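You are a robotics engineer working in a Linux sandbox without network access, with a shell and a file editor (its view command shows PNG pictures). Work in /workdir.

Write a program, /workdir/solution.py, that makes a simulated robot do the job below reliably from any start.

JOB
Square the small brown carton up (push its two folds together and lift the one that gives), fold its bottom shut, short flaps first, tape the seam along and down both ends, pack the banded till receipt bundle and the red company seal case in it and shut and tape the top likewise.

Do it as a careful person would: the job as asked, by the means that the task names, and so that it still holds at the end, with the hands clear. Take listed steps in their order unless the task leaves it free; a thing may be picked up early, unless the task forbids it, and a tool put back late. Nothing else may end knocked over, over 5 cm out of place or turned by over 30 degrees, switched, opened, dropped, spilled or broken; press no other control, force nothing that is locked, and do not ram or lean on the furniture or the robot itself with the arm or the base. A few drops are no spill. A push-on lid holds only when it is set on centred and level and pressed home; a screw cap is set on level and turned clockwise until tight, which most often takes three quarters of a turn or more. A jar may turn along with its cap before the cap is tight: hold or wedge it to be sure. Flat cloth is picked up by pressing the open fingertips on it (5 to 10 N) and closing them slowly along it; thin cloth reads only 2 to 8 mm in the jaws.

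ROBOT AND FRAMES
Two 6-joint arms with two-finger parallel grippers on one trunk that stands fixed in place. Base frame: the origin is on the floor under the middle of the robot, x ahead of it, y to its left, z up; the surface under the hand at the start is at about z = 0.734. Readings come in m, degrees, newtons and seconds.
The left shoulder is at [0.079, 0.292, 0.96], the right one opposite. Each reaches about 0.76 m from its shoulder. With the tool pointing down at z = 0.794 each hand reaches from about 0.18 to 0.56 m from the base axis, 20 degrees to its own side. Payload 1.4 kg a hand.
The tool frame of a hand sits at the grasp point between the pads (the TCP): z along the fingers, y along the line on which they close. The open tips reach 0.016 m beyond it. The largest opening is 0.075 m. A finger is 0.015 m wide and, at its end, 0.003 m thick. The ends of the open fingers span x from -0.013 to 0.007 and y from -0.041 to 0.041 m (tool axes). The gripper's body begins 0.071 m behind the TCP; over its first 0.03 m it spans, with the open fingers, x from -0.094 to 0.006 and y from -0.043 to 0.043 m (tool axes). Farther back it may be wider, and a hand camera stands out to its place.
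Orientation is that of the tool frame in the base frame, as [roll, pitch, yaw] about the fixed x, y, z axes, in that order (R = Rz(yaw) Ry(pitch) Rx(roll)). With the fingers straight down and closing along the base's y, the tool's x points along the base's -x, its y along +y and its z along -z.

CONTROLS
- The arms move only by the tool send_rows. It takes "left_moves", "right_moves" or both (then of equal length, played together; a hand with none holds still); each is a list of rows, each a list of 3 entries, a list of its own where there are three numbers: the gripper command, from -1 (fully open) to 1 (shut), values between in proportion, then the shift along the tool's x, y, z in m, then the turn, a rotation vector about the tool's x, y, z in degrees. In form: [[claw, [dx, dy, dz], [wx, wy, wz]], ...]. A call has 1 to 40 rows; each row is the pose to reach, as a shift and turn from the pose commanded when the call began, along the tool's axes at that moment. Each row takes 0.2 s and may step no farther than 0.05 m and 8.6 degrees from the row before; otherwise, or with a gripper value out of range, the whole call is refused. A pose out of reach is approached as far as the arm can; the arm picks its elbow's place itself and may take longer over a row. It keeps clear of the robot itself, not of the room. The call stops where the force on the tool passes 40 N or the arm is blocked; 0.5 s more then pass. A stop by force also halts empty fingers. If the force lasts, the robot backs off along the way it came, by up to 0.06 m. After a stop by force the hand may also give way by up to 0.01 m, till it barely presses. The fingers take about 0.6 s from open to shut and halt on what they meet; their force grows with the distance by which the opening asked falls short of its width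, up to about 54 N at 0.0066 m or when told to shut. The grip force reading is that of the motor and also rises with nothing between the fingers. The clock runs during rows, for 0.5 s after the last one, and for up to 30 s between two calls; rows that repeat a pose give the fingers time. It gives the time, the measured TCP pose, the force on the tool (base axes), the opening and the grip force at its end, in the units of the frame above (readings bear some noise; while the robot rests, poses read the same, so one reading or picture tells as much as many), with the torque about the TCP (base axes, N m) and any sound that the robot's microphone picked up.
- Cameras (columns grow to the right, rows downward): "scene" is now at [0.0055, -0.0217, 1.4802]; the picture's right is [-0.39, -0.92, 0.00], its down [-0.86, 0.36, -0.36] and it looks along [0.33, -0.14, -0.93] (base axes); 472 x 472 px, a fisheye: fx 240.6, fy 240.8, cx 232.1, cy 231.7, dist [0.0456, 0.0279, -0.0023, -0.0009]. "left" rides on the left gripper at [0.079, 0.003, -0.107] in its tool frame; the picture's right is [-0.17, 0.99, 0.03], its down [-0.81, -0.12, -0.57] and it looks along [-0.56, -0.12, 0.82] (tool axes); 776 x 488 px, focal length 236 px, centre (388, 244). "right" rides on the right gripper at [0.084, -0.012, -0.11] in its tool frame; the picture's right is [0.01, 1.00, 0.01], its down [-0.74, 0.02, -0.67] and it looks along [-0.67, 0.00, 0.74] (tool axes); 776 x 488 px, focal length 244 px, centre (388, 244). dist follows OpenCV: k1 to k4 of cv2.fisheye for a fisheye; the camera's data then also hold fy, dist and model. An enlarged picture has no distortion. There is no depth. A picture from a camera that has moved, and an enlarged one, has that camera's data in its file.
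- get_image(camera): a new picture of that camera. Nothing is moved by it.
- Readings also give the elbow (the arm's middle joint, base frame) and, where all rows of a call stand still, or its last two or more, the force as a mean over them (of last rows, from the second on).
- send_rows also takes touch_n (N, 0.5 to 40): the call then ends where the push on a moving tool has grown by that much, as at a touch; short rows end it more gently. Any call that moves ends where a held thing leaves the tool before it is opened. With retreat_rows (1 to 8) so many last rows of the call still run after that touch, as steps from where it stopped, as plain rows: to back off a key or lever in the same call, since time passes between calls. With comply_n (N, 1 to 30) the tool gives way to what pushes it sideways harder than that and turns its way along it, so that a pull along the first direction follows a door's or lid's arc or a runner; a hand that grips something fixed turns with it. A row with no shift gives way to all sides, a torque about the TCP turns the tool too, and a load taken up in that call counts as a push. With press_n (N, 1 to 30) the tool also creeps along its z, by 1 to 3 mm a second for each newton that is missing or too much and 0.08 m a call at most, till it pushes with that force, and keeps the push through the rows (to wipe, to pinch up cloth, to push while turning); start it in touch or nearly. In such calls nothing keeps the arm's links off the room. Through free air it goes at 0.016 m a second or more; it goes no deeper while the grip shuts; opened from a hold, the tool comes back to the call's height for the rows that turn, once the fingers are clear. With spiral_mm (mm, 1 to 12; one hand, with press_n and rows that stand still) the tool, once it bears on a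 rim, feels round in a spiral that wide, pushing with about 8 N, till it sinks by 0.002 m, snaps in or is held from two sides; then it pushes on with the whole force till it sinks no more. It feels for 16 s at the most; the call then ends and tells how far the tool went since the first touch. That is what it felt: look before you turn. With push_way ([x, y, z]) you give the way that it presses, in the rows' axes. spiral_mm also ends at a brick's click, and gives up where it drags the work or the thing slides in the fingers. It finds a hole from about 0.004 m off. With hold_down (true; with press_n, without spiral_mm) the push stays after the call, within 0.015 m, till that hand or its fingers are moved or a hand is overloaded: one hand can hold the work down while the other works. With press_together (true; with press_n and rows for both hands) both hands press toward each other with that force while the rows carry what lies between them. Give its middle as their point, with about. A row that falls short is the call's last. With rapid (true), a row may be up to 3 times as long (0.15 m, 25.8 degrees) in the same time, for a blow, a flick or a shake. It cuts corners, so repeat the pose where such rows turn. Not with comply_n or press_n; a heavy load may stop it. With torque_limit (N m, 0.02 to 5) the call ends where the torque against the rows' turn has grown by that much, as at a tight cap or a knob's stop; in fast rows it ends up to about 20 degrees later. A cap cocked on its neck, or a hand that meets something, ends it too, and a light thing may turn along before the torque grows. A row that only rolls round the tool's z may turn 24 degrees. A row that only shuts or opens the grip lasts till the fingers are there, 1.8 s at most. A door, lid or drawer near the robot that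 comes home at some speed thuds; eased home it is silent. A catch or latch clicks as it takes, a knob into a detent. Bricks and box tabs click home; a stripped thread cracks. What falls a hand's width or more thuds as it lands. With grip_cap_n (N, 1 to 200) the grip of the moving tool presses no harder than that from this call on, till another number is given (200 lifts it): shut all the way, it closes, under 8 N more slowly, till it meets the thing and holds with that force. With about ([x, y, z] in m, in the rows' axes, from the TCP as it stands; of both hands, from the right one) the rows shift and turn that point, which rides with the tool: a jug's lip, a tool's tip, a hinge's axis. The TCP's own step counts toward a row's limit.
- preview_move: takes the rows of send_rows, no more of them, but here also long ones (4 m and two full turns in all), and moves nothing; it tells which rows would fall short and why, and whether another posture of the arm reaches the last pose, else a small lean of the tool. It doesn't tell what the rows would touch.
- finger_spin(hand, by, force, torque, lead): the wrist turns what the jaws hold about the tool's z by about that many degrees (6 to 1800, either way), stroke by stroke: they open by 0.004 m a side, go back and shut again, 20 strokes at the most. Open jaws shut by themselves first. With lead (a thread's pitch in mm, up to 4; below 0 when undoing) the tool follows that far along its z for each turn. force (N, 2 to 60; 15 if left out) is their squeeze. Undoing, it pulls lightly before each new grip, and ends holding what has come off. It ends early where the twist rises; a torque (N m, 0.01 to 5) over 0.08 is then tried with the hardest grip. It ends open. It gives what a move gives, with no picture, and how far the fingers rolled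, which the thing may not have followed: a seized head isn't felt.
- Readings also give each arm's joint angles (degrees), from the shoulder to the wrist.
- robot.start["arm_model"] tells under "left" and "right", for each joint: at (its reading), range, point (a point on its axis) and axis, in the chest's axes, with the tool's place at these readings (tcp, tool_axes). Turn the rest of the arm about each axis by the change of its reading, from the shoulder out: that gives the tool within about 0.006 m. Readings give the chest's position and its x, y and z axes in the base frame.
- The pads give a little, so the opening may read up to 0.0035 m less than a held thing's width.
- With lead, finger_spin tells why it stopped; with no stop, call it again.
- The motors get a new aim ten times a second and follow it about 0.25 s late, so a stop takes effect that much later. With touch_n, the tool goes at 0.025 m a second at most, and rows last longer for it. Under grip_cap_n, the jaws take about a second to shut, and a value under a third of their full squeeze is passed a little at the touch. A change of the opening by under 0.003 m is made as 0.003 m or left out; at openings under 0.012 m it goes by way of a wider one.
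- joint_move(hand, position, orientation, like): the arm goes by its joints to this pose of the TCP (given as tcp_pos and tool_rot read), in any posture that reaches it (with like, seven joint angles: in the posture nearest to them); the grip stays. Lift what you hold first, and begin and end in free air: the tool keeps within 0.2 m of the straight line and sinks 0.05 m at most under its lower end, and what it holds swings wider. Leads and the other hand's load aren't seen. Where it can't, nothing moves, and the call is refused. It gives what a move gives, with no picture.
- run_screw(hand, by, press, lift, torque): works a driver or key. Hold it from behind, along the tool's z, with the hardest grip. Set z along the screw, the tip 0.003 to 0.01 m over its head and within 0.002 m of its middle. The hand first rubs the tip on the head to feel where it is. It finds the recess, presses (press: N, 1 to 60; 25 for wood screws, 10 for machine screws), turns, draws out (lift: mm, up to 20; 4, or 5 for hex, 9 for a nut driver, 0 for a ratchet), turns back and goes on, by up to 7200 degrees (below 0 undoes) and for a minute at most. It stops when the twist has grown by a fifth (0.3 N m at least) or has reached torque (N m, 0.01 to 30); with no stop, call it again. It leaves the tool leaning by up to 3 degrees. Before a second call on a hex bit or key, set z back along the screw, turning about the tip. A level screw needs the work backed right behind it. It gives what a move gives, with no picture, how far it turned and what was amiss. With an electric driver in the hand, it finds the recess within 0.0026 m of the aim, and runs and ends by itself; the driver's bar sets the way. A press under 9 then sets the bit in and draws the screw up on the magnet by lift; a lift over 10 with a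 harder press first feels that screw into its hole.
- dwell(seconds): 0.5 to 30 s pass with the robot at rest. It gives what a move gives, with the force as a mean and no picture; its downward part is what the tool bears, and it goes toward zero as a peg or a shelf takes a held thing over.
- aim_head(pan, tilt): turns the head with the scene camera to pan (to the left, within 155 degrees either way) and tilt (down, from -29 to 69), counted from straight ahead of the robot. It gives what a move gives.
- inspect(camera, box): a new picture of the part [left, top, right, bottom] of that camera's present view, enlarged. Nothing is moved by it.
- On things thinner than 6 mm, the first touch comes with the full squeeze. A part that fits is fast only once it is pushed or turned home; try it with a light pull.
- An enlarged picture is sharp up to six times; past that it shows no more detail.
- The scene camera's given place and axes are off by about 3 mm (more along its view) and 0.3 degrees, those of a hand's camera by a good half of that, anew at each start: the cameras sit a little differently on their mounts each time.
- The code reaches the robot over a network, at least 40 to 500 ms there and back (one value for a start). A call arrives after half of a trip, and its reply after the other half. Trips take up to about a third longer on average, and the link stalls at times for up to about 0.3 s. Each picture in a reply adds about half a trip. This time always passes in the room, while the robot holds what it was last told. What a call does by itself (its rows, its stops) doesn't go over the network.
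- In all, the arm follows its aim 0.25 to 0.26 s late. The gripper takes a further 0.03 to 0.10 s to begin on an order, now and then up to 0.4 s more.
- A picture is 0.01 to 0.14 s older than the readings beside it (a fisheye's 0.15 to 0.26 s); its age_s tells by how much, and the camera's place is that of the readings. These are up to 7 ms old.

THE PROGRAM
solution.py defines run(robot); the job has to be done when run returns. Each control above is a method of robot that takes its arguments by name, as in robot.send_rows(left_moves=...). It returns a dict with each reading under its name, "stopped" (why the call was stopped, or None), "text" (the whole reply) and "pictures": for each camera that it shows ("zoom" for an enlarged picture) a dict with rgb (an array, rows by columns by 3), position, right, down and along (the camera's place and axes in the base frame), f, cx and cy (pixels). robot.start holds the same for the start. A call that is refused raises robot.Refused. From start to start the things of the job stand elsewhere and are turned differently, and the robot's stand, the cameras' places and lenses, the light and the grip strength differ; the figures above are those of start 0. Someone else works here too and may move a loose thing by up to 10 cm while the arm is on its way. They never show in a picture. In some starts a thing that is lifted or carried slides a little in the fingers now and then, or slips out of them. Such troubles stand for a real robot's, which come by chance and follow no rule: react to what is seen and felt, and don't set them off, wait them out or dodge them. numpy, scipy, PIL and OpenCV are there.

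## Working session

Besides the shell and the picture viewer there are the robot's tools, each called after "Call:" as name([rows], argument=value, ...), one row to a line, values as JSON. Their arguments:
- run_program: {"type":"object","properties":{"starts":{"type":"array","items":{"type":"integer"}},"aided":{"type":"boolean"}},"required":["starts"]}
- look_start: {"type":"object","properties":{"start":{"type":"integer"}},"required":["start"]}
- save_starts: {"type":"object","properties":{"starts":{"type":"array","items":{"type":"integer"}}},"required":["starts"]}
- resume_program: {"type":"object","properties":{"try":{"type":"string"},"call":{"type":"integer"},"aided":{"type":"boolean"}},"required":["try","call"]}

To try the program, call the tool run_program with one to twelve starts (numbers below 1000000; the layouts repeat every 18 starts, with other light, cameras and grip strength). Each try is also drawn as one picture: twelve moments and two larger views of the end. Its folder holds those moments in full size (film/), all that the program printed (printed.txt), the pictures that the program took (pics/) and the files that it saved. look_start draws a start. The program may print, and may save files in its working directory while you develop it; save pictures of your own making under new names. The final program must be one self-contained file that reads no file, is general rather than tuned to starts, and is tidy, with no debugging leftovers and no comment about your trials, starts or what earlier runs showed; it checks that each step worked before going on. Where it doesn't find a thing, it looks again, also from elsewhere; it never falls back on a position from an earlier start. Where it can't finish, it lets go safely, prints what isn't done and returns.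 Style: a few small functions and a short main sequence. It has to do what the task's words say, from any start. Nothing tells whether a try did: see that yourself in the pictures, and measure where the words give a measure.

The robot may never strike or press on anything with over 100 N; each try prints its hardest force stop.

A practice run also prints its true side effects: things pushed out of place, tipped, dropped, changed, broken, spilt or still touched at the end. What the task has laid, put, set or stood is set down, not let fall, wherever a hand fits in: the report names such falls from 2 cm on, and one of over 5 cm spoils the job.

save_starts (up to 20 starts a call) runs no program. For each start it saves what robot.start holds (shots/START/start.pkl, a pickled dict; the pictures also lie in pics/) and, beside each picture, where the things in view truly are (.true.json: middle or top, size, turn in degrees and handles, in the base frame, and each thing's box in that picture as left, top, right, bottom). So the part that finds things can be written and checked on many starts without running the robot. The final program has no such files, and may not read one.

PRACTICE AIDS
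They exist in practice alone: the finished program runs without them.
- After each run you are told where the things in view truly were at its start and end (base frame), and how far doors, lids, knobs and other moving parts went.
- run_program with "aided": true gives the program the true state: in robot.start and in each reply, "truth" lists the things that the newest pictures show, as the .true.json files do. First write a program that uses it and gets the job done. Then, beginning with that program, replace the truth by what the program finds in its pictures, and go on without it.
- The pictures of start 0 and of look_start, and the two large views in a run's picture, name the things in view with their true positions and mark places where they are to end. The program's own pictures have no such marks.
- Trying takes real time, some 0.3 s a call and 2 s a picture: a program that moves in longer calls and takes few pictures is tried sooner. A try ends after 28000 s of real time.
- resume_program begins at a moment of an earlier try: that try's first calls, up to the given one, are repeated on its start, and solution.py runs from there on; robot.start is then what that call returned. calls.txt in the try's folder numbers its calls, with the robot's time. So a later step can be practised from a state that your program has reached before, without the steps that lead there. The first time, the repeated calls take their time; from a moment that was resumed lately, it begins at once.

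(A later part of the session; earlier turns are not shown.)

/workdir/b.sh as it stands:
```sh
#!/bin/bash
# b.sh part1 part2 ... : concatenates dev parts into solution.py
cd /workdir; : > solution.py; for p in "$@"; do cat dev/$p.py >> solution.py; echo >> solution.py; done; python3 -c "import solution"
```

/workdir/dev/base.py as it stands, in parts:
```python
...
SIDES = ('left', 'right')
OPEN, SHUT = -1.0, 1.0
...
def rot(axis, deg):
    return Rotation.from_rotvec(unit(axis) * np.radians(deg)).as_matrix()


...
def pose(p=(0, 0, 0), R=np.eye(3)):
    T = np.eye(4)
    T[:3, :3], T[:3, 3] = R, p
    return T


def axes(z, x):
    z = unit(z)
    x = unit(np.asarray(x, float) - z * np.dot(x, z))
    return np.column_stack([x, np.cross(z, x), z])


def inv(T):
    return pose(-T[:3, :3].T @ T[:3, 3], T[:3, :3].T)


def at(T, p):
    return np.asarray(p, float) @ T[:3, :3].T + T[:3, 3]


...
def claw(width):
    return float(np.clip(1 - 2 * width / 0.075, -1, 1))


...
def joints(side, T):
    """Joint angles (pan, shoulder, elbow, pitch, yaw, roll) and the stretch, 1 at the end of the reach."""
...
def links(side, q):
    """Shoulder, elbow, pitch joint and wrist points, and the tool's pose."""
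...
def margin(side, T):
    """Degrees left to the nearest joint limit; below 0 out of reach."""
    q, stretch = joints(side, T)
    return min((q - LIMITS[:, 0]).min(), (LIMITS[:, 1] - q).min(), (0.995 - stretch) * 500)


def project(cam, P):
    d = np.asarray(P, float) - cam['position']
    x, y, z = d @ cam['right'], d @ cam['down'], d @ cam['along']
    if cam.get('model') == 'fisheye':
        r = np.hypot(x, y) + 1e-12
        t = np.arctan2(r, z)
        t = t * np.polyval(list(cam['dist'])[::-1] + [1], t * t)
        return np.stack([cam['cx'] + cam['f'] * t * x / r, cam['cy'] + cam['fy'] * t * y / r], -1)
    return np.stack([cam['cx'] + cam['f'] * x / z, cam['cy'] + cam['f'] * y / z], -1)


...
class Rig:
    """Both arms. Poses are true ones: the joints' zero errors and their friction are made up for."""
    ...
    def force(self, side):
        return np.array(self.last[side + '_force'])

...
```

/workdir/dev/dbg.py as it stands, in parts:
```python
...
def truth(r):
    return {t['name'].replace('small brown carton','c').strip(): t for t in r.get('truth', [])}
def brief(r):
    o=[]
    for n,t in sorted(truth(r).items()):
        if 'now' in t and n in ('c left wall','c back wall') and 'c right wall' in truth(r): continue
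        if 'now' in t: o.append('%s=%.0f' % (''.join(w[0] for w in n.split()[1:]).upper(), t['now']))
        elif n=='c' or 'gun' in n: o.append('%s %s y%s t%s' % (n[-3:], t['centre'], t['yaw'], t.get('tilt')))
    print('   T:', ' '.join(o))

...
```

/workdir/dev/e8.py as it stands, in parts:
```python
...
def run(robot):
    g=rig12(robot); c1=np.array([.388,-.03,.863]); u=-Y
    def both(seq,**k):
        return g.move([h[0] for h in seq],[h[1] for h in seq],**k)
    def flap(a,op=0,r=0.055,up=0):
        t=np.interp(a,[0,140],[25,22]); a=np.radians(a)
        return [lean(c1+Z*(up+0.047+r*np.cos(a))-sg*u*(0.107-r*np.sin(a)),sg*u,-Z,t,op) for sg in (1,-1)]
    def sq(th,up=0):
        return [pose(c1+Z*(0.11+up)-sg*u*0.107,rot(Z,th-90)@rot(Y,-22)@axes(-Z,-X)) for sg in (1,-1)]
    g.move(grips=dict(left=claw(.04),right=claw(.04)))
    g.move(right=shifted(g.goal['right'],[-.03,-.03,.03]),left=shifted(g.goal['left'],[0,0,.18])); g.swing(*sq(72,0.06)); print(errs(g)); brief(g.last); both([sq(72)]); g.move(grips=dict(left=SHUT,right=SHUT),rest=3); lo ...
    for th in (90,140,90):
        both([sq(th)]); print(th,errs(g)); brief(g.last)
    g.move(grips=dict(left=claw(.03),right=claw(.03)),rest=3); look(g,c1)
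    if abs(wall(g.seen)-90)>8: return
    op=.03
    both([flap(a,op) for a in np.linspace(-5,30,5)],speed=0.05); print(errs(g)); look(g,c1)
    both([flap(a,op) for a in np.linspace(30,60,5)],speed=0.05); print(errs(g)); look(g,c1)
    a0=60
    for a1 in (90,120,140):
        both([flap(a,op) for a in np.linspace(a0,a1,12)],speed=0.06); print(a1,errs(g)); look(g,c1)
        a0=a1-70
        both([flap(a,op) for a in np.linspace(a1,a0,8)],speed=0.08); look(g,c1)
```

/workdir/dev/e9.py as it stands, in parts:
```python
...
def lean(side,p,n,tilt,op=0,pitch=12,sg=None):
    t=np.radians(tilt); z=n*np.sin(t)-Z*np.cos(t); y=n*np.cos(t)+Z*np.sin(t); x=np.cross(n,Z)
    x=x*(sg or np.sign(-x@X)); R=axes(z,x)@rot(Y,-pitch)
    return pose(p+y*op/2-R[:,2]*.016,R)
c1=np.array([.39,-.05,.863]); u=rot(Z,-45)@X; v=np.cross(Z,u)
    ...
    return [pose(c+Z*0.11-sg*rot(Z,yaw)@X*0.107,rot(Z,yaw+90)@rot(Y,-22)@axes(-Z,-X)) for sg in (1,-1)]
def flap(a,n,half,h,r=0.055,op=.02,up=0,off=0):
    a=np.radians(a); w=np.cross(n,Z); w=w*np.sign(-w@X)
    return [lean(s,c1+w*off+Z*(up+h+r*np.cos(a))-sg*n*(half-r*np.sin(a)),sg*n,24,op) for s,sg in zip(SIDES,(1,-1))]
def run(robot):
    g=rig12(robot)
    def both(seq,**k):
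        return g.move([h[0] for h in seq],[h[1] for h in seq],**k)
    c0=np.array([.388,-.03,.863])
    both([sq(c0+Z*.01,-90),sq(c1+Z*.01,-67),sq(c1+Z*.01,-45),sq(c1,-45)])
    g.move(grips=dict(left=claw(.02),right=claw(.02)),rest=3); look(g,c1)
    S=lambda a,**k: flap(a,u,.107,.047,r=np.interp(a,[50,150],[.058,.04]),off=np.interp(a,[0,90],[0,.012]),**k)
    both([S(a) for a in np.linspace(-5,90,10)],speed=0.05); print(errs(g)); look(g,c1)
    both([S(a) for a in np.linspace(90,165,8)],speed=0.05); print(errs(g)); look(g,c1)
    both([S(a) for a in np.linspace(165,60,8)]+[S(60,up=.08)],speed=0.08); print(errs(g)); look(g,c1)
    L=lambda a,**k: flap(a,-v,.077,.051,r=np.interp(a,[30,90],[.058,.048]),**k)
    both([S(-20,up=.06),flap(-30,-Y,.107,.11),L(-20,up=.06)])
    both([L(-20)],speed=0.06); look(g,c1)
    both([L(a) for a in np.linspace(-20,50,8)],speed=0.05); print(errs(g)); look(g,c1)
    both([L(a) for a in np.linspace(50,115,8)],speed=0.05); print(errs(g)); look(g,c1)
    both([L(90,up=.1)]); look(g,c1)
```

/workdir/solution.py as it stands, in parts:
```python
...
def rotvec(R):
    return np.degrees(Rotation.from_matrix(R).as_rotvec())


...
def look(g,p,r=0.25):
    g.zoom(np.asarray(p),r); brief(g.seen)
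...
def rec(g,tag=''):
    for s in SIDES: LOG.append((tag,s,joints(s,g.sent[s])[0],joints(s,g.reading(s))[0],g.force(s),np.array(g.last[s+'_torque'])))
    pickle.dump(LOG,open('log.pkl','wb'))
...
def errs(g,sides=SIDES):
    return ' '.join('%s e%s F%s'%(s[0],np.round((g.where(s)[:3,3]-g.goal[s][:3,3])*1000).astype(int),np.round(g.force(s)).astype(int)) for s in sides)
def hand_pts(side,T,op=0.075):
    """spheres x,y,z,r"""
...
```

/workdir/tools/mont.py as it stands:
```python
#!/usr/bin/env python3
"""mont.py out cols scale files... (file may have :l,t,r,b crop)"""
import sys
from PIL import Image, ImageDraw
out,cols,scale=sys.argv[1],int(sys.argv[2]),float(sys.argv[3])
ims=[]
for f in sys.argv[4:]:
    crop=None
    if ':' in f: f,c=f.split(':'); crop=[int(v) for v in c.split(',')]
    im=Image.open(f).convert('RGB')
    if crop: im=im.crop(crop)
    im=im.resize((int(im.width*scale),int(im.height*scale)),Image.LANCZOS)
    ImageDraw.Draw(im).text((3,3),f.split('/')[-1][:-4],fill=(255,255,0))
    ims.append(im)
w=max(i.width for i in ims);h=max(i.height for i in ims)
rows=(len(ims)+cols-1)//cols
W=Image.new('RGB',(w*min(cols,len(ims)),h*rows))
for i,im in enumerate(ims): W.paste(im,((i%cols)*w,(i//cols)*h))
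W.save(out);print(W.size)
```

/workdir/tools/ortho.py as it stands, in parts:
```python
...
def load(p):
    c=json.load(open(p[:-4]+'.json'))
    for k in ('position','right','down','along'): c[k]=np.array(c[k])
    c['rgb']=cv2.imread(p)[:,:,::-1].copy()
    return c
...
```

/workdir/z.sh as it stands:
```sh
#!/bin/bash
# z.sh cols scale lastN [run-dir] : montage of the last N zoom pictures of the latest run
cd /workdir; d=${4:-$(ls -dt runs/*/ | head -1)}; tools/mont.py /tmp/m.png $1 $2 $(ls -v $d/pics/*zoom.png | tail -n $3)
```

View /tmp/m.png

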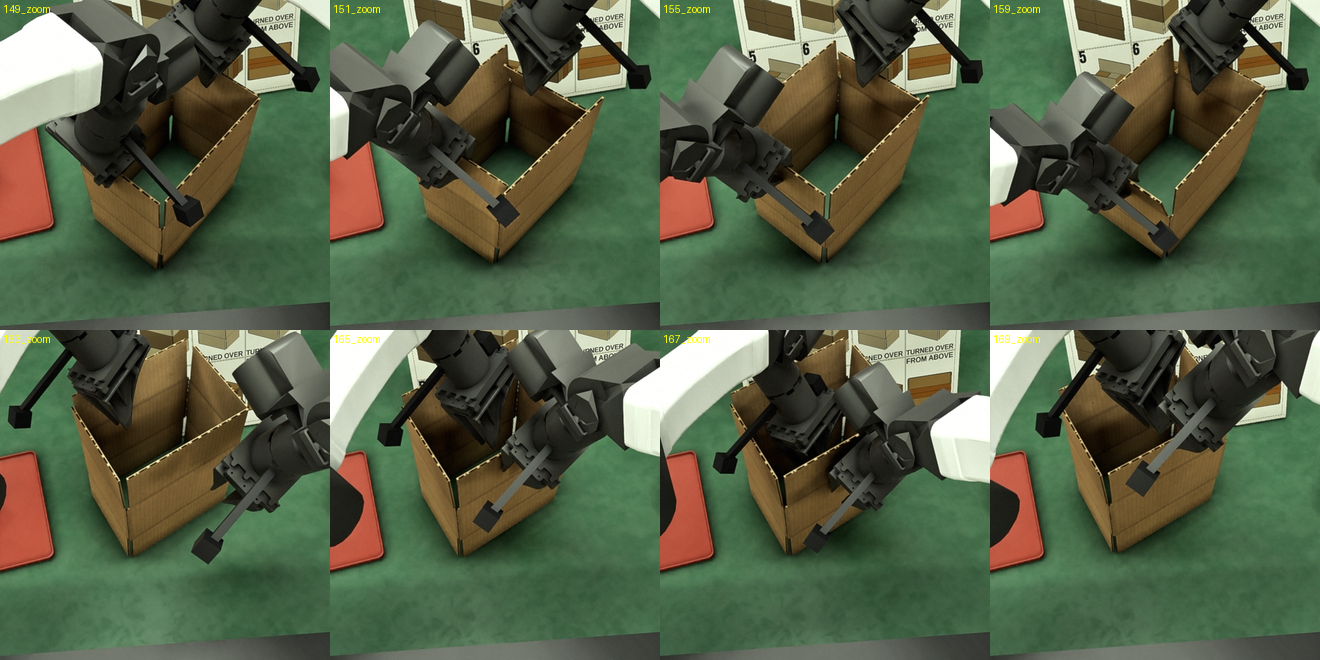

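```bash
cd /workdir && python3 - <<'E'
s=open('dev/base.py').read()
s=s.replace('''def project(cam, P):''','''STIFFNESS = np.array([80, 80, 80, 22, 14, 12])


def loaded(side, T, force, point=None):
    """The pose to ask for, so that the soft arm stands at T while it pushes with this force."""
    q = joints(side, T)[0]
    local = at(inv(T), T[:3, 3] if point is None else point)
    lever = [(at(links(side, q + d)[1], local) - at(links(side, q - d)[1], local)) / np.radians(2) for d in np.eye(6)]
    return links(side, q + np.degrees(np.dot(lever, force) / STIFFNESS))[1]


def easiest(side, poses, enough=12):
    """The first of the poses that lies well within reach, else the best."""
    return max(poses, key=lambda T: min(margin(side, T), enough))


def project(cam, P):''')
open('dev/base.py','w').write(s)
s=open('dev/e9.py').read()
s=s.replace('''R=axes(z,x)@rot(Y,-pitch)
    return pose(p+y*op/2-R[:,2]*.016,R)''','''Rs=[axes(z,x)@rot(Y,-k) for k in range(pitch,60,2)]
    return easiest(side,[pose(p+y*op/2-R[:,2]*.016,R) for R in Rs])''')
s=s.replace("op=.02,up=0,off=0):","op=.03,up=0,off=0,F=0):").replace("return [lean(s,c1+w*off+Z*(up+h+r*np.cos(a))-sg*n*(half-r*np.sin(a)),sg*n,24,op) for","return [loaded(s,lean(s,c1+w*off+Z*(up+h+r*np.cos(a))-sg*n*(half-r*np.sin(a)),sg*n,24,op),F*(sg*n*np.cos(a)-Z*np.sin(a))) for")
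i=s.index("    g.move(grips=dict(left=claw(.02)")
s=s[:i]+'''    g.move(grips=dict(left=claw(.03),right=claw(.03)),rest=3); look(g,c1)
    S=lambda a,**k: flap(a,u,.107,.047,r=np.interp(a,[50,130],[.06,.045]),**k)
    def step(seq,**k):
        both(seq,**k); print(errs(g)); rec(g); look(g,c1)
    step([S(0)]+[S(a,F=8) for a in np.linspace(0,45,5)],speed=0.05)
    step([S(a,F=7) for a in np.linspace(45,125,8)],speed=0.05)
    step([S(a) for a in np.linspace(125,50,8)]+[S(50,up=.05)],speed=0.08)
    L=lambda a,**k: flap(a,-v,.077,.051,r=np.interp(a,[30,90],[.06,.042]),**k)
    both([flap(0,-Y,.107,.09),L(-10,up=.04)])
    step([L(-10)],speed=0.06)
    step([L(a,F=11) for a in np.linspace(0,45,5)],speed=0.05)
    step([L(a,F=13) for a in np.linspace(45,92,5)],speed=0.05)
    step([L(70),L(40,up=.05)])
'''
open('dev/e9.py','w').write(s)
open('tools/dry.py','w').write('''"""dry run: kinematics only"""
import solution as S, numpy as np, sys
from solution import *
class Fake:
    Refused=ValueError
    def __init__(s):
        s.T={k:links(k,np.array([sg*20,10,90,70,0,0.]))[1] for k,sg in zip(SIDES,(-1,1))}; s.t=0; s.start=s.rep()
    def rep(s):
        r={'stopped':None,'text':'','clock':s.t,'truth':[]}
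        for k,T in s.T.items():
            r.update({k+'_tcp_pos':T[:3,3].tolist(),k+'_tool_rot':Rotation.from_matrix(T[:3,:3]).as_euler('xyz',degrees=True).tolist(),k+'_opening':.02,k+'_grip_force':0,k+'_force':[0,0,0],k+'_torque':[0,0,0]})
        return r
    def send_rows(s,**k):
        for h in SIDES:
            if h+'_moves' in k:
                _,d,w=k[h+'_moves'][-1]; s.T[h]=s.T[h]@pose(d,Rotation.from_rotvec(np.radians(w)).as_matrix())
        return s.rep()
    def joint_move(s,**k): return s.rep()
    def dwell(s,**k): return s.rep()
S.look=lambda *a,**k:None; S.errs=lambda *a,**k:''; S.rec=lambda *a,**k:None; S.brief=lambda *a:None
mv=Rig.move; rw=Rig.row; acc=[]
def row(g,side,T):
    r=rw(g,side,T); acc.append(dict(g.goal)); return r
def move(g,*a,**k):
    acc.clear(); r=mv(g,*a,**k); A=acc[::3]+acc[-1:]
    P=[{s:hand_pts(s,G[s],(1-g.grip[s])*.0375) for s in SIDES} for G in A]
    hh=min((np.linalg.norm(p['left'][:,None,:3]-p['right'][None,:,:3],axis=2)-p['left'][:,None,3]-p['right'][None,:,3]).min() for p in P)
    body=min(np.hypot(np.maximum(p[s][:-4,0]-.14,0),np.maximum(np.abs(p[s][:-4,2]-.88)-.02,0)).__sub__(p[s][:-4,3]).min() for p in P for s in SIDES)
    f=sys._getframe(1)
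    while f.f_code.co_name in('both','step','swing','<lambda>'): f=f.f_back
    print('L%d'%f.f_lineno,'m',[round(min(margin(s,G[s]) for G in A)) for s in SIDES],'hh %d body %d low %d'%(hh*1000,body*1000,1000*(min((p[s][:,2]-p[s][:,3]).min() for p in P for s in SIDES)-.736)),end='; ')
    return r
Rig.move=move; Rig.row=row
S.run(Fake())
''')
E
./b.sh base dbg e9; python3 tools/dry.py
```

```text
L316 m [4, 17] hh 110 body 161 low 219; L317 m [6, 28] hh 123 body 161 low 219; L321 m [12, 10] hh 43 body 166 low 200; 
L322 m [26, 11] hh 44 body 93 low 116; 
L323 m [27, 13] hh 48 body 103 low 126; 
L325 m [13, 13] hh 65 body 214 low 259; L326 m [14, 30] hh 114 body 187 low 234; 
L327 m [12, 37] hh 3 body 184 low 191; 
L328 m [12, 38] hh 4 body 123 low 128; 
L329 m [15, 31] hh 15 body 123 low 132; 
```

```bash
cd /workdir && sed -i 's/off=0,F=0):/off=0,F=0,tilt=24):/; s/sg\*n,24,op)/sg*n,tilt,op)/; s/r=np.interp(a,\[30,90\],\[.06,.042\]),/r=np.interp(a,[30,90],[.06,.042]),tilt=np.interp(a,[0,45],[24,38]),/' dev/e9.py && ./b.sh base dbg e9; python3 tools/dry.py | tail -3
```

```text
L327 m [11, 38] hh 1 body 159 low 190; 
L328 m [14, 38] hh 5 body 94 low 120; 
L329 m [14, 38] hh 21 body 94 low 120; 
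```

Call:
resume_program(try="023_start12", call=112, aided=true)

```text
start 12: the program ran to its end; ended at 397 s after 21 calls; force stops 0; side effects: none; picture: runs/025_start12/film.png
truly, at the start (base frame, m): small brown carton middle [0.396, 0.0, 0.738], turned -90.0 degrees; banded till receipt bundle middle [0.459, 0.316, 0.761], turned 58.0 degrees; small brown carton inside top [0.352, 0.0, 0.815], turned -90.0 degrees; red company seal case middle [0.366, 0.337, 0.755], turned 81.0 degrees; red tape gun middle [0.381, -0.451, 0.765], turned 17.0 degrees; small brown carton right wall middle [0.397, -0.18, 0.741], turned to 2.0 degrees (shut 90.0, open 0.0); small brown carton right bottom flap middle [0.312, -0.18, 0.741], turned to -0.0 degrees (shut 90.0, open 0.0); small brown carton right top flap middle [0.482, -0.18, 0.741], turned to -0.0 degrees (shut 90.0, open 0.0); small brown carton back wall middle [0.397, -0.15, 0.747], turned to 178.0 degrees (shut 90.0, open 0.0); small brown carton back bottom flap middle [0.308, -0.15, 0.747], turned to 0.0 degrees (shut 90.0, open 0.0); small brown carton back top flap middle [0.486, -0.149, 0.747], turned to 0.0 degrees (shut 90.0, open 0.0); outgoing goods tray middle [0.437, 0.282, 0.742], turned 104.0 degrees
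truly, at the end (base frame, m): small brown carton middle [0.417, -0.06, 0.87], turned -36.0 degrees; banded till receipt bundle middle [0.462, 0.329, 0.761], turned 56.0 degrees; small brown carton inside top [0.459, 0.003, 0.915], turned -36.0 degrees; red company seal case middle [0.37, 0.353, 0.755], turned 80.0 degrees; small brown carton front bottom flap middle [0.409, -0.06, 0.958], turned to -3.7 degrees (shut 90.0, open 0.0); small brown carton left bottom flap middle [0.399, 0.048, 0.923], turned to 73.3 degrees (shut 90.0, open 0.0); small brown carton right bottom flap middle [0.511, -0.037, 0.934], turned to 72.0 degrees (shut 90.0, open 0.0); small brown carton back bottom flap middle [0.498, 0.075, 0.96], turned to -8.2 degrees (shut 90.0, open 0.0); small brown carton left wall middle [0.373, 0.067, 0.863], turned to 92.6 degrees (shut 90.0, open 0.0); small brown carton back wall middle [0.501, 0.068, 0.872], turned to 87.4 degrees (shut 90.0, open 0.0); small brown carton right wall middle [0.545, -0.058, 0.878], turned to 92.6 degrees (shut 90.0, open 0.0); small brown carton front top flap middle [0.423, -0.062, 0.781], turned to 1.0 degrees (shut 90.0, open 0.0); small brown carton left top flap middle [0.378, 0.065, 0.778], turned to -1.3 degrees (shut 90.0, open 0.0); small brown carton right top flap middle [0.551, -0.06, 0.794], turned to 0.4 degrees (shut 90.0, open 0.0); small brown carton back top flap middle [0.506, 0.065, 0.783], turned to 2.1 degrees (shut 90.0, open 0.0); carton leaflet middle [0.699, -0.124, 0.869], turned -83.0 degrees
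truly, parts that move: small brown carton right wall turns from 90 (shut) to 0 (open) degrees: 2 at the start, 2 to 93.1 on the way, 92.6 at the end; small brown carton right bottom flap turns from 90 (shut) to 0 (open) degrees: -0 at the start, -0 to 137.6 on the way, 72 at the end; small brown carton right top flap turns from 90 (shut) to 0 (open) degrees: -0 at the start, -0 to 0.4 on the way, 0.4 at the end; small brown carton back wall turns from 90 (shut) to 0 (open) degrees: 178 at the start, 86.9 to 178 on the way, 87.4 at the end; small brown carton back bottom flap turns from 90 (shut) to 0 (open) degrees: 0 at the start, -17.9 to 0 on the way, -8.2 at the end; small brown carton back top flap turns from 90 (shut) to 0 (open) degrees: 0 at the start, -5 to 2.2 on the way, 2.1 at the end; small brown carton left bottom flap turns from 90 (shut) to 0 (open) degrees: -0.3 at the start, -0.7 to 138.8 on the way, 73.3 at the end; small brown carton left wall turns from 90 (shut) to 0 (open) degrees: 90.1 at the start, 87.8 to 93.1 on the way, 92.6 at the end
   T: c [0.337, -0.107, 0.863] y-44.0 t90 BBF=-7 BTF=1 FBF=0 FTF=1 LBF=-1 LTF=-1 RBF=0 RTF=0 RW=89
l e[-7  5  1] F[-8  6  0] r e[12 -4  5] F[ 2 -3  4]
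   T: c [0.326, -0.101, 0.863] y-45.0 t90 BBF=-7 BTF=2 FBF=0 FTF=1 LBF=65 LTF=-1 RBF=54 RTF=0 RW=89
l e[ 18 -25  23] F[ 6 -8  4] r e[-12  16   7] F[-6  3  3]
   T: c [0.327, -0.102, 0.863] y-45.0 t90 BBF=-12 BTF=1 FBF=0 FTF=1 LBF=139 LTF=-1 RBF=138 RTF=0 RW=89
l e[ 0 -1  0] F[-2  1 -5] r e[ 0 -1  1] F[-2  0 -4]
   T: c [0.329, -0.103, 0.863] y-45.0 t90 BBF=-12 BTF=1 FBF=0 FTF=1 LBF=74 LTF=-1 RBF=73 RTF=0 RW=89
l e[-3 -2 16] F[ 2  0 12] r e[-3 -1  1] F[6 3 4]
   T: c [0.323, -0.109, 0.863] y-45.0 t90 BBF=-18 BTF=-5 FBF=0 FTF=1 LBF=74 LTF=-1 RBF=73 RTF=0 RW=88
l e[ 0  1 -4] F[ 1 -2  2] r e[4 4 7] F[3 4 4]
   T: c [0.364, -0.068, 0.863] y-46.0 t90 BBF=-5 BTF=1 FBF=-1 FTF=-2 LBF=74 LTF=-1 RBF=73 RTF=0 RW=88
l e[-6 -7 11] F[-1 -1  5] r e[40 36 55] F[ 2  4 14]
   T: c [0.373, -0.059, 0.862] y-46.0 t90 BBF=-7 BTF=2 FBF=-17 FTF=-10 LBF=83 LTF=-1 RBF=92 RTF=0 RW=88
l e[-3 -1 -2] F[ 7 -5  3] r e[3 2 5] F[-1  1 -6]
   T: c [0.408, -0.06, 0.876] y-40.0 t91 BBF=-8 BTF=2 FBF=-4 FTF=1 LBF=73 LTF=-1 RBF=72 RTF=0 RW=93
```

```bash
cd /workdir && ./z.sh 4 0.7 8
```

```text
(1320, 660)
```

View /tmp/m.png

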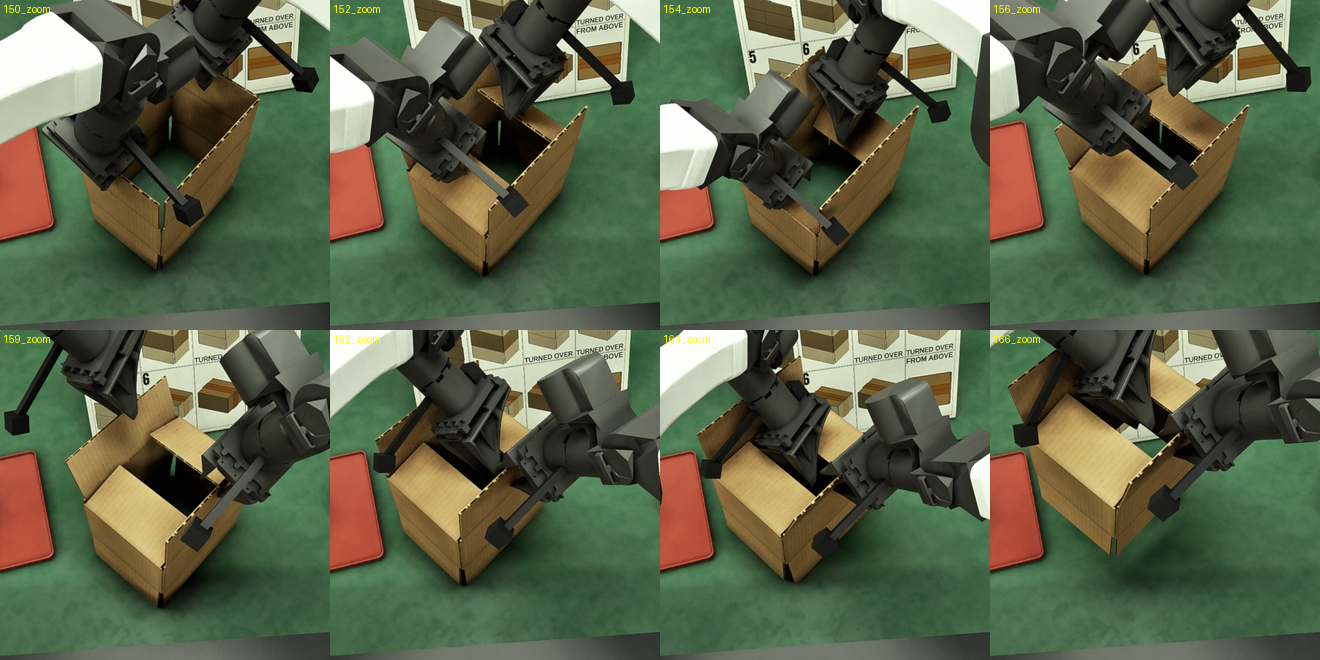

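```bash
cd /workdir && tail -14 runs/025_start12/calls.txt | tr '\n' ';'; python3 - <<'E'
s=open('dev/e9.py').read()
i=s.index("    c0=np.array"); 
s=s[:i]+'''    c1[:2]=[.383,-.049]
    def step(seq,**k):
        both(seq,**k); print(errs(g)); rec(g); look(g,c1)
    L=lambda a,**k: flap(a,-v,.077,.051,r=np.interp(a,[30,90],[.056,.042]),tilt=np.interp(a,[0,45],[24,38]),**k)
    both([flap(0,-Y,.107,.09),L(-28,up=.045)])
    step([L(-28)],speed=0.06)
    step([L(-5)]+[L(a,F=9) for a in np.linspace(0,45,5)],speed=0.05)
    step([L(a,F=13) for a in np.linspace(45,92,5)],speed=0.05)
    step([L(70),L(40,up=.05),L(0,up=.05)])
'''
open('dev/e9.py','w').write(s)
E
./b.sh base dbg e9; python3 tools/dry.py
```

```text
120 373.1 s inspect;121 377.0 s send_rows;122 377.1 s inspect;123 380.9 s send_rows;124 381.0 s inspect;125 385.1 s send_rows;126 386.7 s send_rows;127 386.7 s inspect;128 390.8 s send_rows;129 390.9 s inspect;130 394.1 s send_rows;131 394.2 s inspect;132 396.4 s send_rows;133 396.5 s inspect;L319 m [13, 17] hh 145 body 200 low 237; L320 m [13, 30] hh 155 body 168 low 226; 
L321 m [12, 37] hh 14 body 154 low 196; 
L322 m [12, 37] hh 9 body 89 low 123; 
L323 m [14, 28] hh 33 body 89 low 123; 
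```

Call:
resume_program(try="025_start12", call=123, aided=true)

```text
start 12: the program ran to its end; ended at 400 s after 14 calls; force stops 1, the hardest at 40 N; side effects: returns back bottom is still touched; returns front bottom is still touched; picture: runs/026_start12/film.png
truly, at the start (base frame, m): small brown carton middle [0.396, 0.0, 0.738], turned -90.0 degrees; banded till receipt bundle middle [0.459, 0.316, 0.761], turned 58.0 degrees; small brown carton inside top [0.352, 0.0, 0.815], turned -90.0 degrees; red company seal case middle [0.366, 0.337, 0.755], turned 81.0 degrees; red tape gun middle [0.381, -0.451, 0.765], turned 17.0 degrees; small brown carton right wall middle [0.397, -0.18, 0.741], turned to 2.0 degrees (shut 90.0, open 0.0); small brown carton right bottom flap middle [0.312, -0.18, 0.741], turned to -0.0 degrees (shut 90.0, open 0.0); small brown carton right top flap middle [0.482, -0.18, 0.741], turned to -0.0 degrees (shut 90.0, open 0.0); small brown carton back wall middle [0.397, -0.15, 0.747], turned to 178.0 degrees (shut 90.0, open 0.0); small brown carton back bottom flap middle [0.308, -0.15, 0.747], turned to 0.0 degrees (shut 90.0, open 0.0); small brown carton back top flap middle [0.486, -0.149, 0.747], turned to 0.0 degrees (shut 90.0, open 0.0); outgoing goods tray middle [0.437, 0.282, 0.742], turned 104.0 degrees
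truly, at the end (base frame, m): small brown carton middle [0.344, -0.097, 0.95], turned -43.0 degrees; banded till receipt bundle middle [0.462, 0.329, 0.761], turned 56.0 degrees; small brown carton inside top [0.394, -0.043, 0.999], turned -43.0 degrees; red company seal case middle [0.37, 0.353, 0.755], turned 80.0 degrees; small brown carton front bottom flap middle [0.338, -0.101, 1.038], turned to -1.2 degrees (shut 90.0, open 0.0); small brown carton back bottom flap middle [0.447, 0.012, 1.048], turned to -3.8 degrees (shut 90.0, open 0.0); small brown carton back wall middle [0.45, 0.014, 0.96], turned to 91.1 degrees (shut 90.0, open 0.0); small brown carton right bottom flap middle [0.446, -0.091, 1.014], turned to 72.6 degrees (shut 90.0, open 0.0); small brown carton left bottom flap middle [0.342, 0.004, 1.01], turned to 73.9 degrees (shut 90.0, open 0.0); small brown carton right wall middle [0.475, -0.114, 0.957], turned to 88.9 degrees (shut 90.0, open 0.0); small brown carton left wall middle [0.319, 0.031, 0.953], turned to 88.9 degrees (shut 90.0, open 0.0); small brown carton back top flap middle [0.453, 0.014, 0.871], turned to 5.9 degrees (shut 90.0, open 0.0); small brown carton front top flap middle [0.347, -0.096, 0.861], turned to -4.0 degrees (shut 90.0, open 0.0); small brown carton right top flap middle [0.48, -0.111, 0.872], turned to 1.5 degrees (shut 90.0, open 0.0); small brown carton left top flap middle [0.323, 0.035, 0.868], turned to -1.4 degrees (shut 90.0, open 0.0); carton leaflet middle [0.698, -0.124, 0.869], turned -82.0 degrees
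truly, parts that move: small brown carton right wall turns from 90 (shut) to 0 (open) degrees: 2 at the start, 2 to 90.1 on the way, 88.9 at the end; small brown carton right bottom flap turns from 90 (shut) to 0 (open) degrees: -0 at the start, -0 to 137.6 on the way, 72.6 at the end; small brown carton right top flap turns from 90 (shut) to 0 (open) degrees: -0 at the start, -0 to 1.5 on the way, 1.5 at the end; small brown carton back wall turns from 90 (shut) to 0 (open) degrees: 178 at the start, 89.9 to 178 on the way, 91.1 at the end; small brown carton back bottom flap turns from 90 (shut) to 0 (open) degrees: 0 at the start, -11.8 to 9.5 on the way, -3.8 at the end; small brown carton back top flap turns from 90 (shut) to 0 (open) degrees: 0 at the start, 0 to 8.6 on the way, 5.9 at the end; small brown carton left bottom flap turns from 90 (shut) to 0 (open) degrees: -0.3 at the start, -0.7 to 138.8 on the way, 73.9 at the end; small brown carton left wall turns from 90 (shut) to 0 (open) degrees: 90.1 at the start, 87.7 to 90.1 on the way, 88.9 at the end
l e[1 0 1] F[-12   6  -5] r e[ 6  5 15] F[4 0 7]
   T: c [0.337, -0.098, 0.863] y-45.0 t90 BBF=-12 BTF=1 FBF=2 FTF=-0 LBF=74 LTF=-1 RBF=73 RTF=0 RW=88
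l e[40 26 16] F[-7 12  5] r e[-20 -17   6] F[-6 -4 15]
   T: c [0.333, -0.103, 0.863] y-47.0 t90 BBF=10 BTF=4 FBF=7 FTF=-1 LBF=74 LTF=-1 RBF=73 RTF=0 RW=90
   !! stopped in row 13 (right hand): the force on the tool passed its limit at 40 N (the readings are from after the stop); the commanded pose is now the measured one
l e[0 0 0] F[ 0 -1  0] r e[0 0 0] F[1 0 0]
   T: c [0.344, -0.091, 0.863] y-48.0 t90 BBF=-5 BTF=8 FBF=-12 FTF=-5 LBF=74 LTF=-1 RBF=73 RTF=2 RW=89
l e[12  3 -1] F[13 -5  5] r e[ 3 -1 -1] F[-3 -6 -6]
   T: c [0.344, -0.097, 0.95] y-43.0 t86 BBF=-4 BTF=6 FBF=-1 FTF=-4 LBF=74 LTF=-1 RBF=73 RTF=2 RW=89
```

```bash
cd /workdir && ./z.sh 4 0.7 4; tail -3 $(ls -dt runs/*/ | head -1)calls.txt
```

```text
(1320, 330)
135 397.0 s inspect
136 399.7 s send_rows
137 399.8 s inspect
```

View /tmp/m.png

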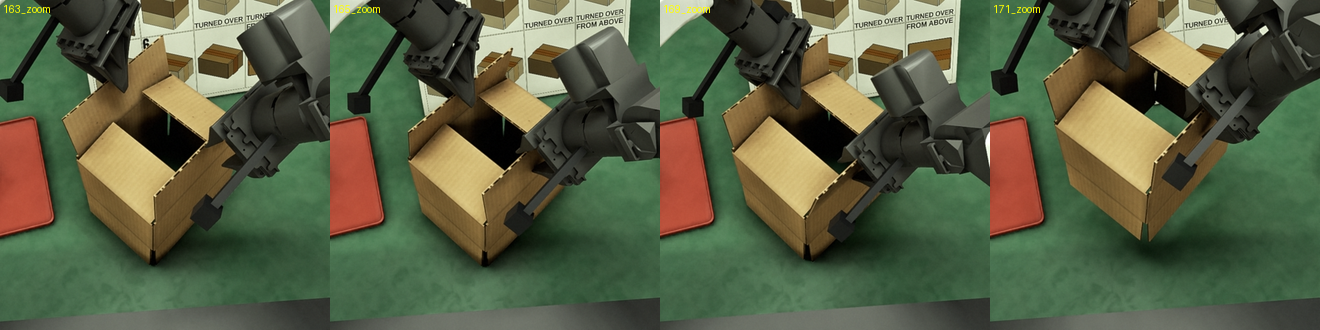

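```bash
cd /workdir && cat > tools/kfit.py <<'E'
from solution import *
import glob,sys
def jac(side,q):
    T=links(side,q)[1]; J=[]
    for i in range(6):
        d=np.zeros(6); d[i]=1e-3; U=links(side,q+d)[1]
        J.append(np.r_[U[:3,3]-T[:3,3],np.radians(rotvec(U[:3,:3]@T[:3,:3].T))]/np.radians(1e-3))
    return np.array(J).T
for f in sys.argv[1:]:
    for tag,s,qs,qr,F,M in pickle.load(open(f,'rb')):
        print(s[0],np.round(qr),np.round(qr-qs,1),np.round(jac(s,qr).T@np.r_[F,M],1))
E
python3 tools/kfit.py runs/025_start12/log.pkl runs/026_start12/log.pkl
```

```text
l [-46.  11. 101.  43.  10. -94.] [-0.5 -1.7  0.8  3.2 -0.4 -0.2] [-0.7 -0.   2.7  2.5 -0.2  0.4]
r [ 23.  36.  62.  74.  27. -15.] [-1.2 -1.9 -1.4 -2.1 -0.1 -1.4] [-1.4 -1.8 -1.1 -0.  -0.2 -0.2]
l [-46.  12. 115.  26.  10. -94.] [-0.1  0.3 -2.2 -4.3  0.  -1.6] [-0.1 -2.1 -4.4 -2.5 -0.1 -0.5]
r [ 22.  44.  64.  70.  23. -18.] [ 1.7 -1.3 -0.3  2.3  4.4  2. ] [ 2.  -0.7  0.6  1.2  1.1  0.4]
l [-46.  10.  90.  53.  10. -94.] [-0.1  0.5  1.5 -1.1  0.   0.6] [-0.3  2.   2.4  1.1 -0.   0.3]
r [ 21.  30.  60.  74.  28. -13.] [ 0.5  1.6  0.8 -0.1 -1.2 -0.9] [ 0.2  1.4  1.2  0.3 -0.3 -0.1]
l [-28.  39.  49.  68. -31.   3.] [ 0.3 -2.7 -1.5  1.2 -1.1 -1.5] [ 0.9 -5.1 -3.5 -0.8 -0.4 -0.3]
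r [ 34.  -9. 113.  49. -10.  82.] [-0.2  1.1 -0.9  1.7  0.6 -0.5] [-0.2 -0.9 -2.8 -1.7 -0.   0.3]
l [-32.  47.  55.  68. -43.   0.] [-0.4 -1.1 -0.3  0.4  1.4 -0.5] [-0.1 -0.8 -0.7 -0.2 -0.1 -0.2]
r [ 34.  -7. 125.  22.  -7.  84.] [ 0.4  0.2 -1.7  0.6 -0.8  0.6] [ 0.6 -1.3 -2.7 -1.3  0.2  0.3]
l [-30.  53.  54.  67. -38.   5.] [-1.2 -2.2 -1.   1.5 -2.3 -0.9] [-0.7 -2.3 -1.1  0.2 -0.6 -0.2]
r [ 34.  -4. 132.   9.  -6.  84.] [ 0.9 -3.2 -4.  -8.4  2.7  3. ] [ 0.9 -5.  -6.2 -2.5  0.7  0.7]
l [-29.  37.  53.  66. -41.  -4.] [-0.9  1.2  0.1  0.5 -0.6  0.8] [ 0.5 -0.6 -1.8 -1.7 -0.1 -0.1]
r [ 34. -10. 112.  37.  -6.  83.] [ 0.2  1.3  1.1 -1.6  0.2  0.5] [ 0.5  1.9  2.1  0.7  0.1 -0.1]
l [-27.  43.  48.  70. -30.   6.] [ 0.4 -1.8  2.  -1.5 -0.7 -0.7] [-1.2  1.9  3.7  3.2 -0.1 -0.1]
r [ 34. -15. 118.  45. -10.  82.] [-0.1 -0.2 -1.5 -0.5  0.6 -0.3] [-0.6 -1.9 -3.1 -1.4 -0.3  0.1]
l [-28.  45.  50.  69. -36.   3.] [ 2.8 -3.9 -0.7 -2.6  7.7  0.9] [ 2.4 -2.5  0.6  2.3  0.8  0.1]
r [ 35. -12. 126.  31.  -8.  84.] [ 0.  -1.9 -2.   9.7 -1.5 -0.7] [ 0.1 -4.1 -3.2  0.2  0.2  0. ]
l [-27.  47.  53.  62. -33.   6.] [ 0.1 -0.  -0.  -0.  -0.2  0. ] [-0.4 -0.3 -0.4 -0.2  0.1  0. ]
r [ 35.  -8. 131.  21.  -7.  83.] [-0.1  0.1  0.1 -0.   0.1  0. ] [-0.2  0.3  0.1  0.1 -0.1  0. ]
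l [-28.  36.  49.  67. -30.   1.] [ 0.4  2.2 -0.8 -0.3 -0.3 -0.3] [ 1.8 -1.3 -3.5 -3.3  0.3  0.1]
r [ 34.  -6. 101.  58. -10.  82.] [-0.6 -0.7  0.8 -0.8  1.  -0. ] [-0.9  1.5  3.2  1.9 -0.4 -0.3]
```

```bash
cd /workdir && sed -i 's/\[80, 80, 80, 22, 14, 12\]/[80, 80, 80, 10, 10, 10]/' dev/base.py
python3 - <<'E'
s=open('dev/e9.py').read()
i=s.index("    L=lambda a,**k: flap(a,-v"); 
s=s[:i]+'''    def L(a,F=0,up=0):
        r=np.interp(a,[30,90],[.06,.052]); b=np.radians(a); out=.077-r*np.sin(b); p=c1+Z*(up+.053+r*np.cos(b))
        l=lean('left',p+v*out-u*np.interp(a,[50,90],[0,.03]),-v,np.interp(a,[20,90],[20,0]),.045,pitch=30); r=lean('right',p-v*(out+np.interp(a,[40,90],[0,.012])),v,58,0,pitch=0)
        return [loaded(s,T,F*(-sg*v*np.cos(b)-Z*np.sin(b)),at(T,[0,0,.016])) for s,T,sg in (('left',l,1),('right',r,-1))]
    both([flap(0,-Y,.107,.09),L(-35,up=.045)],grips=dict(left=claw(.045),right=SHUT))
    step([L(-35)],speed=0.06)
    step([L(-5),L(5,6),L(20,7)],speed=0.05)
    step([L(40,5)],speed=0.05)
    step([L(55,5),L(70,6)],speed=0.05)
    step([L(90,8)],speed=0.05)
    step([L(70),L(40,up=.03),L(0,up=.05)])
'''
open('dev/e9.py','w').write(s)
E
./b.sh base dbg e9; python3 tools/dry.py
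```

```text
L322 m [13, 17] hh 152 body 149 low 237; L323 m [23, 20] hh 176 body 115 low 225; 
L324 m [31, 20] hh 28 body 115 low 225; 
L325 m [34, 28] hh 18 body 131 low 207; 
L326 m [39, 24] hh 14 body 99 low 164; 
L327 m [45, 20] hh 33 body 69 low 125; 
L328 m [19, 20] hh 24 body 69 low 125; 
```

Call:
resume_program(try="025_start12", call=123, aided=true)

```text
start 12: the program ran to its end; ended at 400 s after 16 calls; force stops 0; side effects: none; picture: runs/027_start12/film.png
truly, at the start (base frame, m): small brown carton middle [0.396, 0.0, 0.738], turned -90.0 degrees; banded till receipt bundle middle [0.459, 0.316, 0.761], turned 58.0 degrees; small brown carton inside top [0.352, 0.0, 0.815], turned -90.0 degrees; red company seal case middle [0.366, 0.337, 0.755], turned 81.0 degrees; red tape gun middle [0.381, -0.451, 0.765], turned 17.0 degrees; small brown carton right wall middle [0.397, -0.18, 0.741], turned to 2.0 degrees (shut 90.0, open 0.0); small brown carton right bottom flap middle [0.312, -0.18, 0.741], turned to -0.0 degrees (shut 90.0, open 0.0); small brown carton right top flap middle [0.482, -0.18, 0.741], turned to -0.0 degrees (shut 90.0, open 0.0); small brown carton back wall middle [0.397, -0.15, 0.747], turned to 178.0 degrees (shut 90.0, open 0.0); small brown carton back bottom flap middle [0.308, -0.15, 0.747], turned to 0.0 degrees (shut 90.0, open 0.0); small brown carton back top flap middle [0.486, -0.149, 0.747], turned to 0.0 degrees (shut 90.0, open 0.0); outgoing goods tray middle [0.437, 0.282, 0.742], turned 104.0 degrees
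truly, at the end (base frame, m): small brown carton middle [0.351, -0.078, 0.863], turned -51.0 degrees; banded till receipt bundle middle [0.462, 0.329, 0.761], turned 56.0 degrees; small brown carton inside top [0.411, -0.03, 0.907], turned -51.0 degrees; red company seal case middle [0.37, 0.353, 0.755], turned 80.0 degrees; small brown carton front bottom flap middle [0.351, -0.078, 0.952], turned to 1.2 degrees (shut 90.0, open 0.0); small brown carton back bottom flap middle [0.473, 0.013, 0.952], turned to 1.9 degrees (shut 90.0, open 0.0); small brown carton left bottom flap middle [0.367, 0.022, 0.921], turned to 73.3 degrees (shut 90.0, open 0.0); small brown carton right bottom flap middle [0.458, -0.086, 0.921], turned to 72.0 degrees (shut 90.0, open 0.0); small brown carton back wall middle [0.474, 0.014, 0.863], turned to 92.2 degrees (shut 90.0, open 0.0); small brown carton left wall middle [0.345, 0.051, 0.863], turned to 87.8 degrees (shut 90.0, open 0.0); small brown carton right wall middle [0.48, -0.115, 0.863], turned to 87.8 degrees (shut 90.0, open 0.0); small brown carton front top flap middle [0.351, -0.078, 0.774], turned to 1.2 degrees (shut 90.0, open 0.0); small brown carton back top flap middle [0.473, 0.014, 0.774], turned to 0.7 degrees (shut 90.0, open 0.0); small brown carton left top flap middle [0.345, 0.052, 0.778], turned to -1.2 degrees (shut 90.0, open 0.0); small brown carton right top flap middle [0.479, -0.115, 0.778], turned to 0.4 degrees (shut 90.0, open 0.0); carton leaflet middle [0.698, -0.124, 0.869], turned -82.0 degrees
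truly, parts that move: small brown carton right wall turns from 90 (shut) to 0 (open) degrees: 2 at the start, 2 to 90.2 on the way, 87.8 at the end; small brown carton right bottom flap turns from 90 (shut) to 0 (open) degrees: -0 at the start, -0 to 73.2 on the way, 72 at the end; small brown carton right top flap turns from 90 (shut) to 0 (open) degrees: -0 at the start, -0 to 0.4 on the way, 0.4 at the end; small brown carton back wall turns from 90 (shut) to 0 (open) degrees: 178 at the start, 89.8 to 178 on the way, 92.2 at the end; small brown carton back bottom flap turns from 90 (shut) to 0 (open) degrees: 0 at the start, -11.7 to 9.8 on the way, 1.9 at the end; small brown carton back top flap turns from 90 (shut) to 0 (open) degrees: 0 at the start, -1.7 to 14.4 on the way, 0.7 at the end; small brown carton left bottom flap turns from 90 (shut) to 0 (open) degrees: 74.2 at the start, 73.3 to 74.3 on the way, 73.3 at the end; small brown carton front bottom flap turns from 90 (shut) to 0 (open) degrees: 0.1 at the start, 0.1 to 8.9 on the way, 1.2 at the end
l e[-1  0 -6] F[11 -6  3] r e[ 0  1 -5] F[ 1 -3  4]
   T: c [0.329, -0.103, 0.863] y-45.0 t90 BBF=-12 BTF=1 FBF=0 FTF=1 LBF=74 LTF=-1 RBF=73 RTF=0 RW=89
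l e[41 25  6] F[12  5  6] r e[-17  -7 -29] F[-11 -10  -2]
   T: c [0.333, -0.1, 0.863] y-45.0 t90 BBF=10 BTF=3 FBF=9 FTF=0 LBF=74 LTF=-1 RBF=73 RTF=0 RW=90
l e[47 25 22] F[12  3  8] r e[-24 -11 -33] F[-11 -10   1]
   T: c [0.336, -0.098, 0.863] y-46.0 t90 BBF=10 BTF=2 FBF=2 FTF=-1 LBF=74 LTF=-1 RBF=73 RTF=0 RW=90
l e[77 19 47] F[15  6 10] r e[-7  3  9] F[ -8 -12  14]
   T: c [0.348, -0.086, 0.861] y-46.0 t90 BBF=10 BTF=14 FBF=2 FTF=-13 LBF=74 LTF=-1 RBF=73 RTF=0 RW=90
l e[54 -3 46] F[ 8 -1 10] r e[ -8  -5 -12] F[-2 -1  2]
   T: c [0.326, -0.104, 0.863] y-42.0 t90 BBF=9 BTF=-2 FBF=1 FTF=3 LBF=74 LTF=-1 RBF=73 RTF=0 RW=90
l e[5 1 3] F[-12   5  -7] r e[-1  0 10] F[-2  3 -3]
   T: c [0.351, -0.078, 0.863] y-51.0 t90 BBF=2 BTF=1 FBF=1 FTF=1 LBF=73 LTF=-1 RBF=72 RTF=0 RW=88
```

```bash
cd /workdir && ./z.sh 3 0.8 6; tail -3 $(ls -dt runs/*/ | head -1)calls.txt
```

```text
(1131, 754)
137 397.4 s inspect
138 400.0 s send_rows
139 400.1 s inspect
```

View /tmp/m.png

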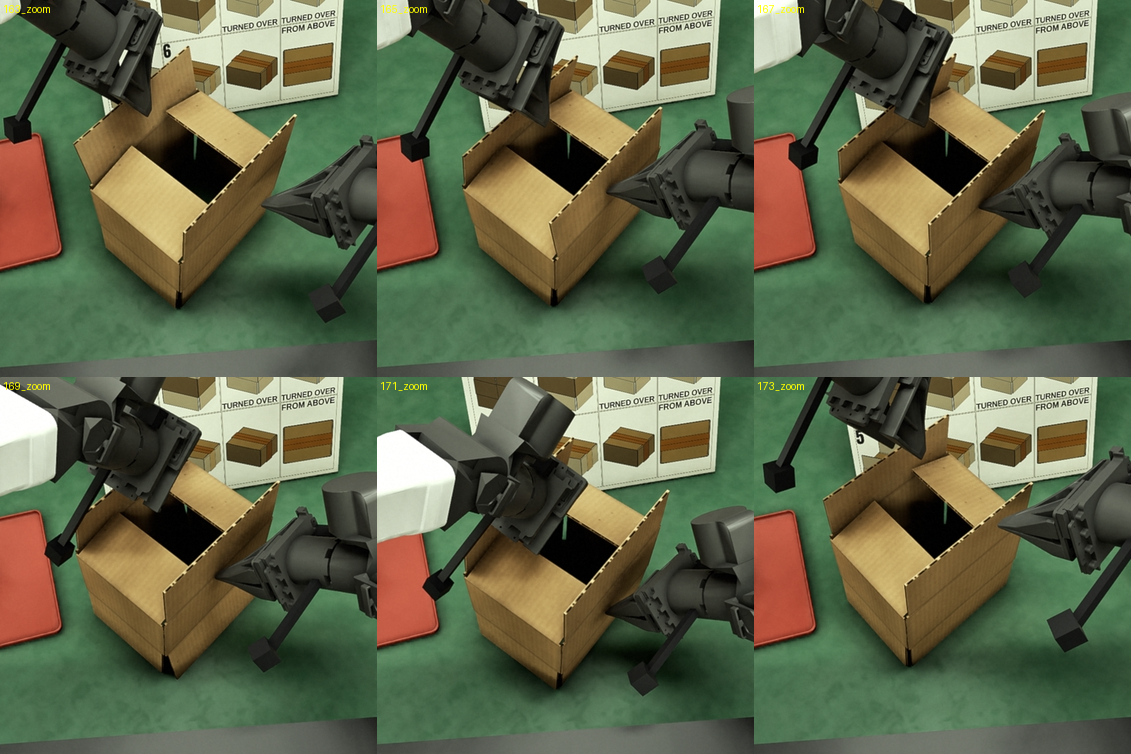

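```bash
cd /workdir
cp dev/e9.py dev/e10.py; python3 - <<'E'
s=open('dev/e10.py').read()
i=s.index("    def L(a,F=0"); 
s=s[:i]+'''    S=lambda a,**k: flap(a,u,.107-np.interp(a,[90,170],[0,.006]),.047,r=np.interp(a,[50,150],[.06,.035]),tilt=np.interp(a,[90,160],[20,0]),op=0,**k)
    g.move(grips=dict(left=SHUT,right=SHUT))
    for a1 in (135,135,150,165,180):
        both([S(a,F=3) for a in np.linspace(70,a1,8)],speed=0.05); print(a1,errs(g)); look(g,c1)
        both([S(a) for a in np.linspace(a1,55,8)],speed=0.08); brief(g.last)
        if truth(g.last)['c right bottom flap']['now']>92: break
    look(g,c1)
'''
open('dev/e10.py','w').write(s)
E
./b.sh base dbg e10
```

```text
(no output)
```

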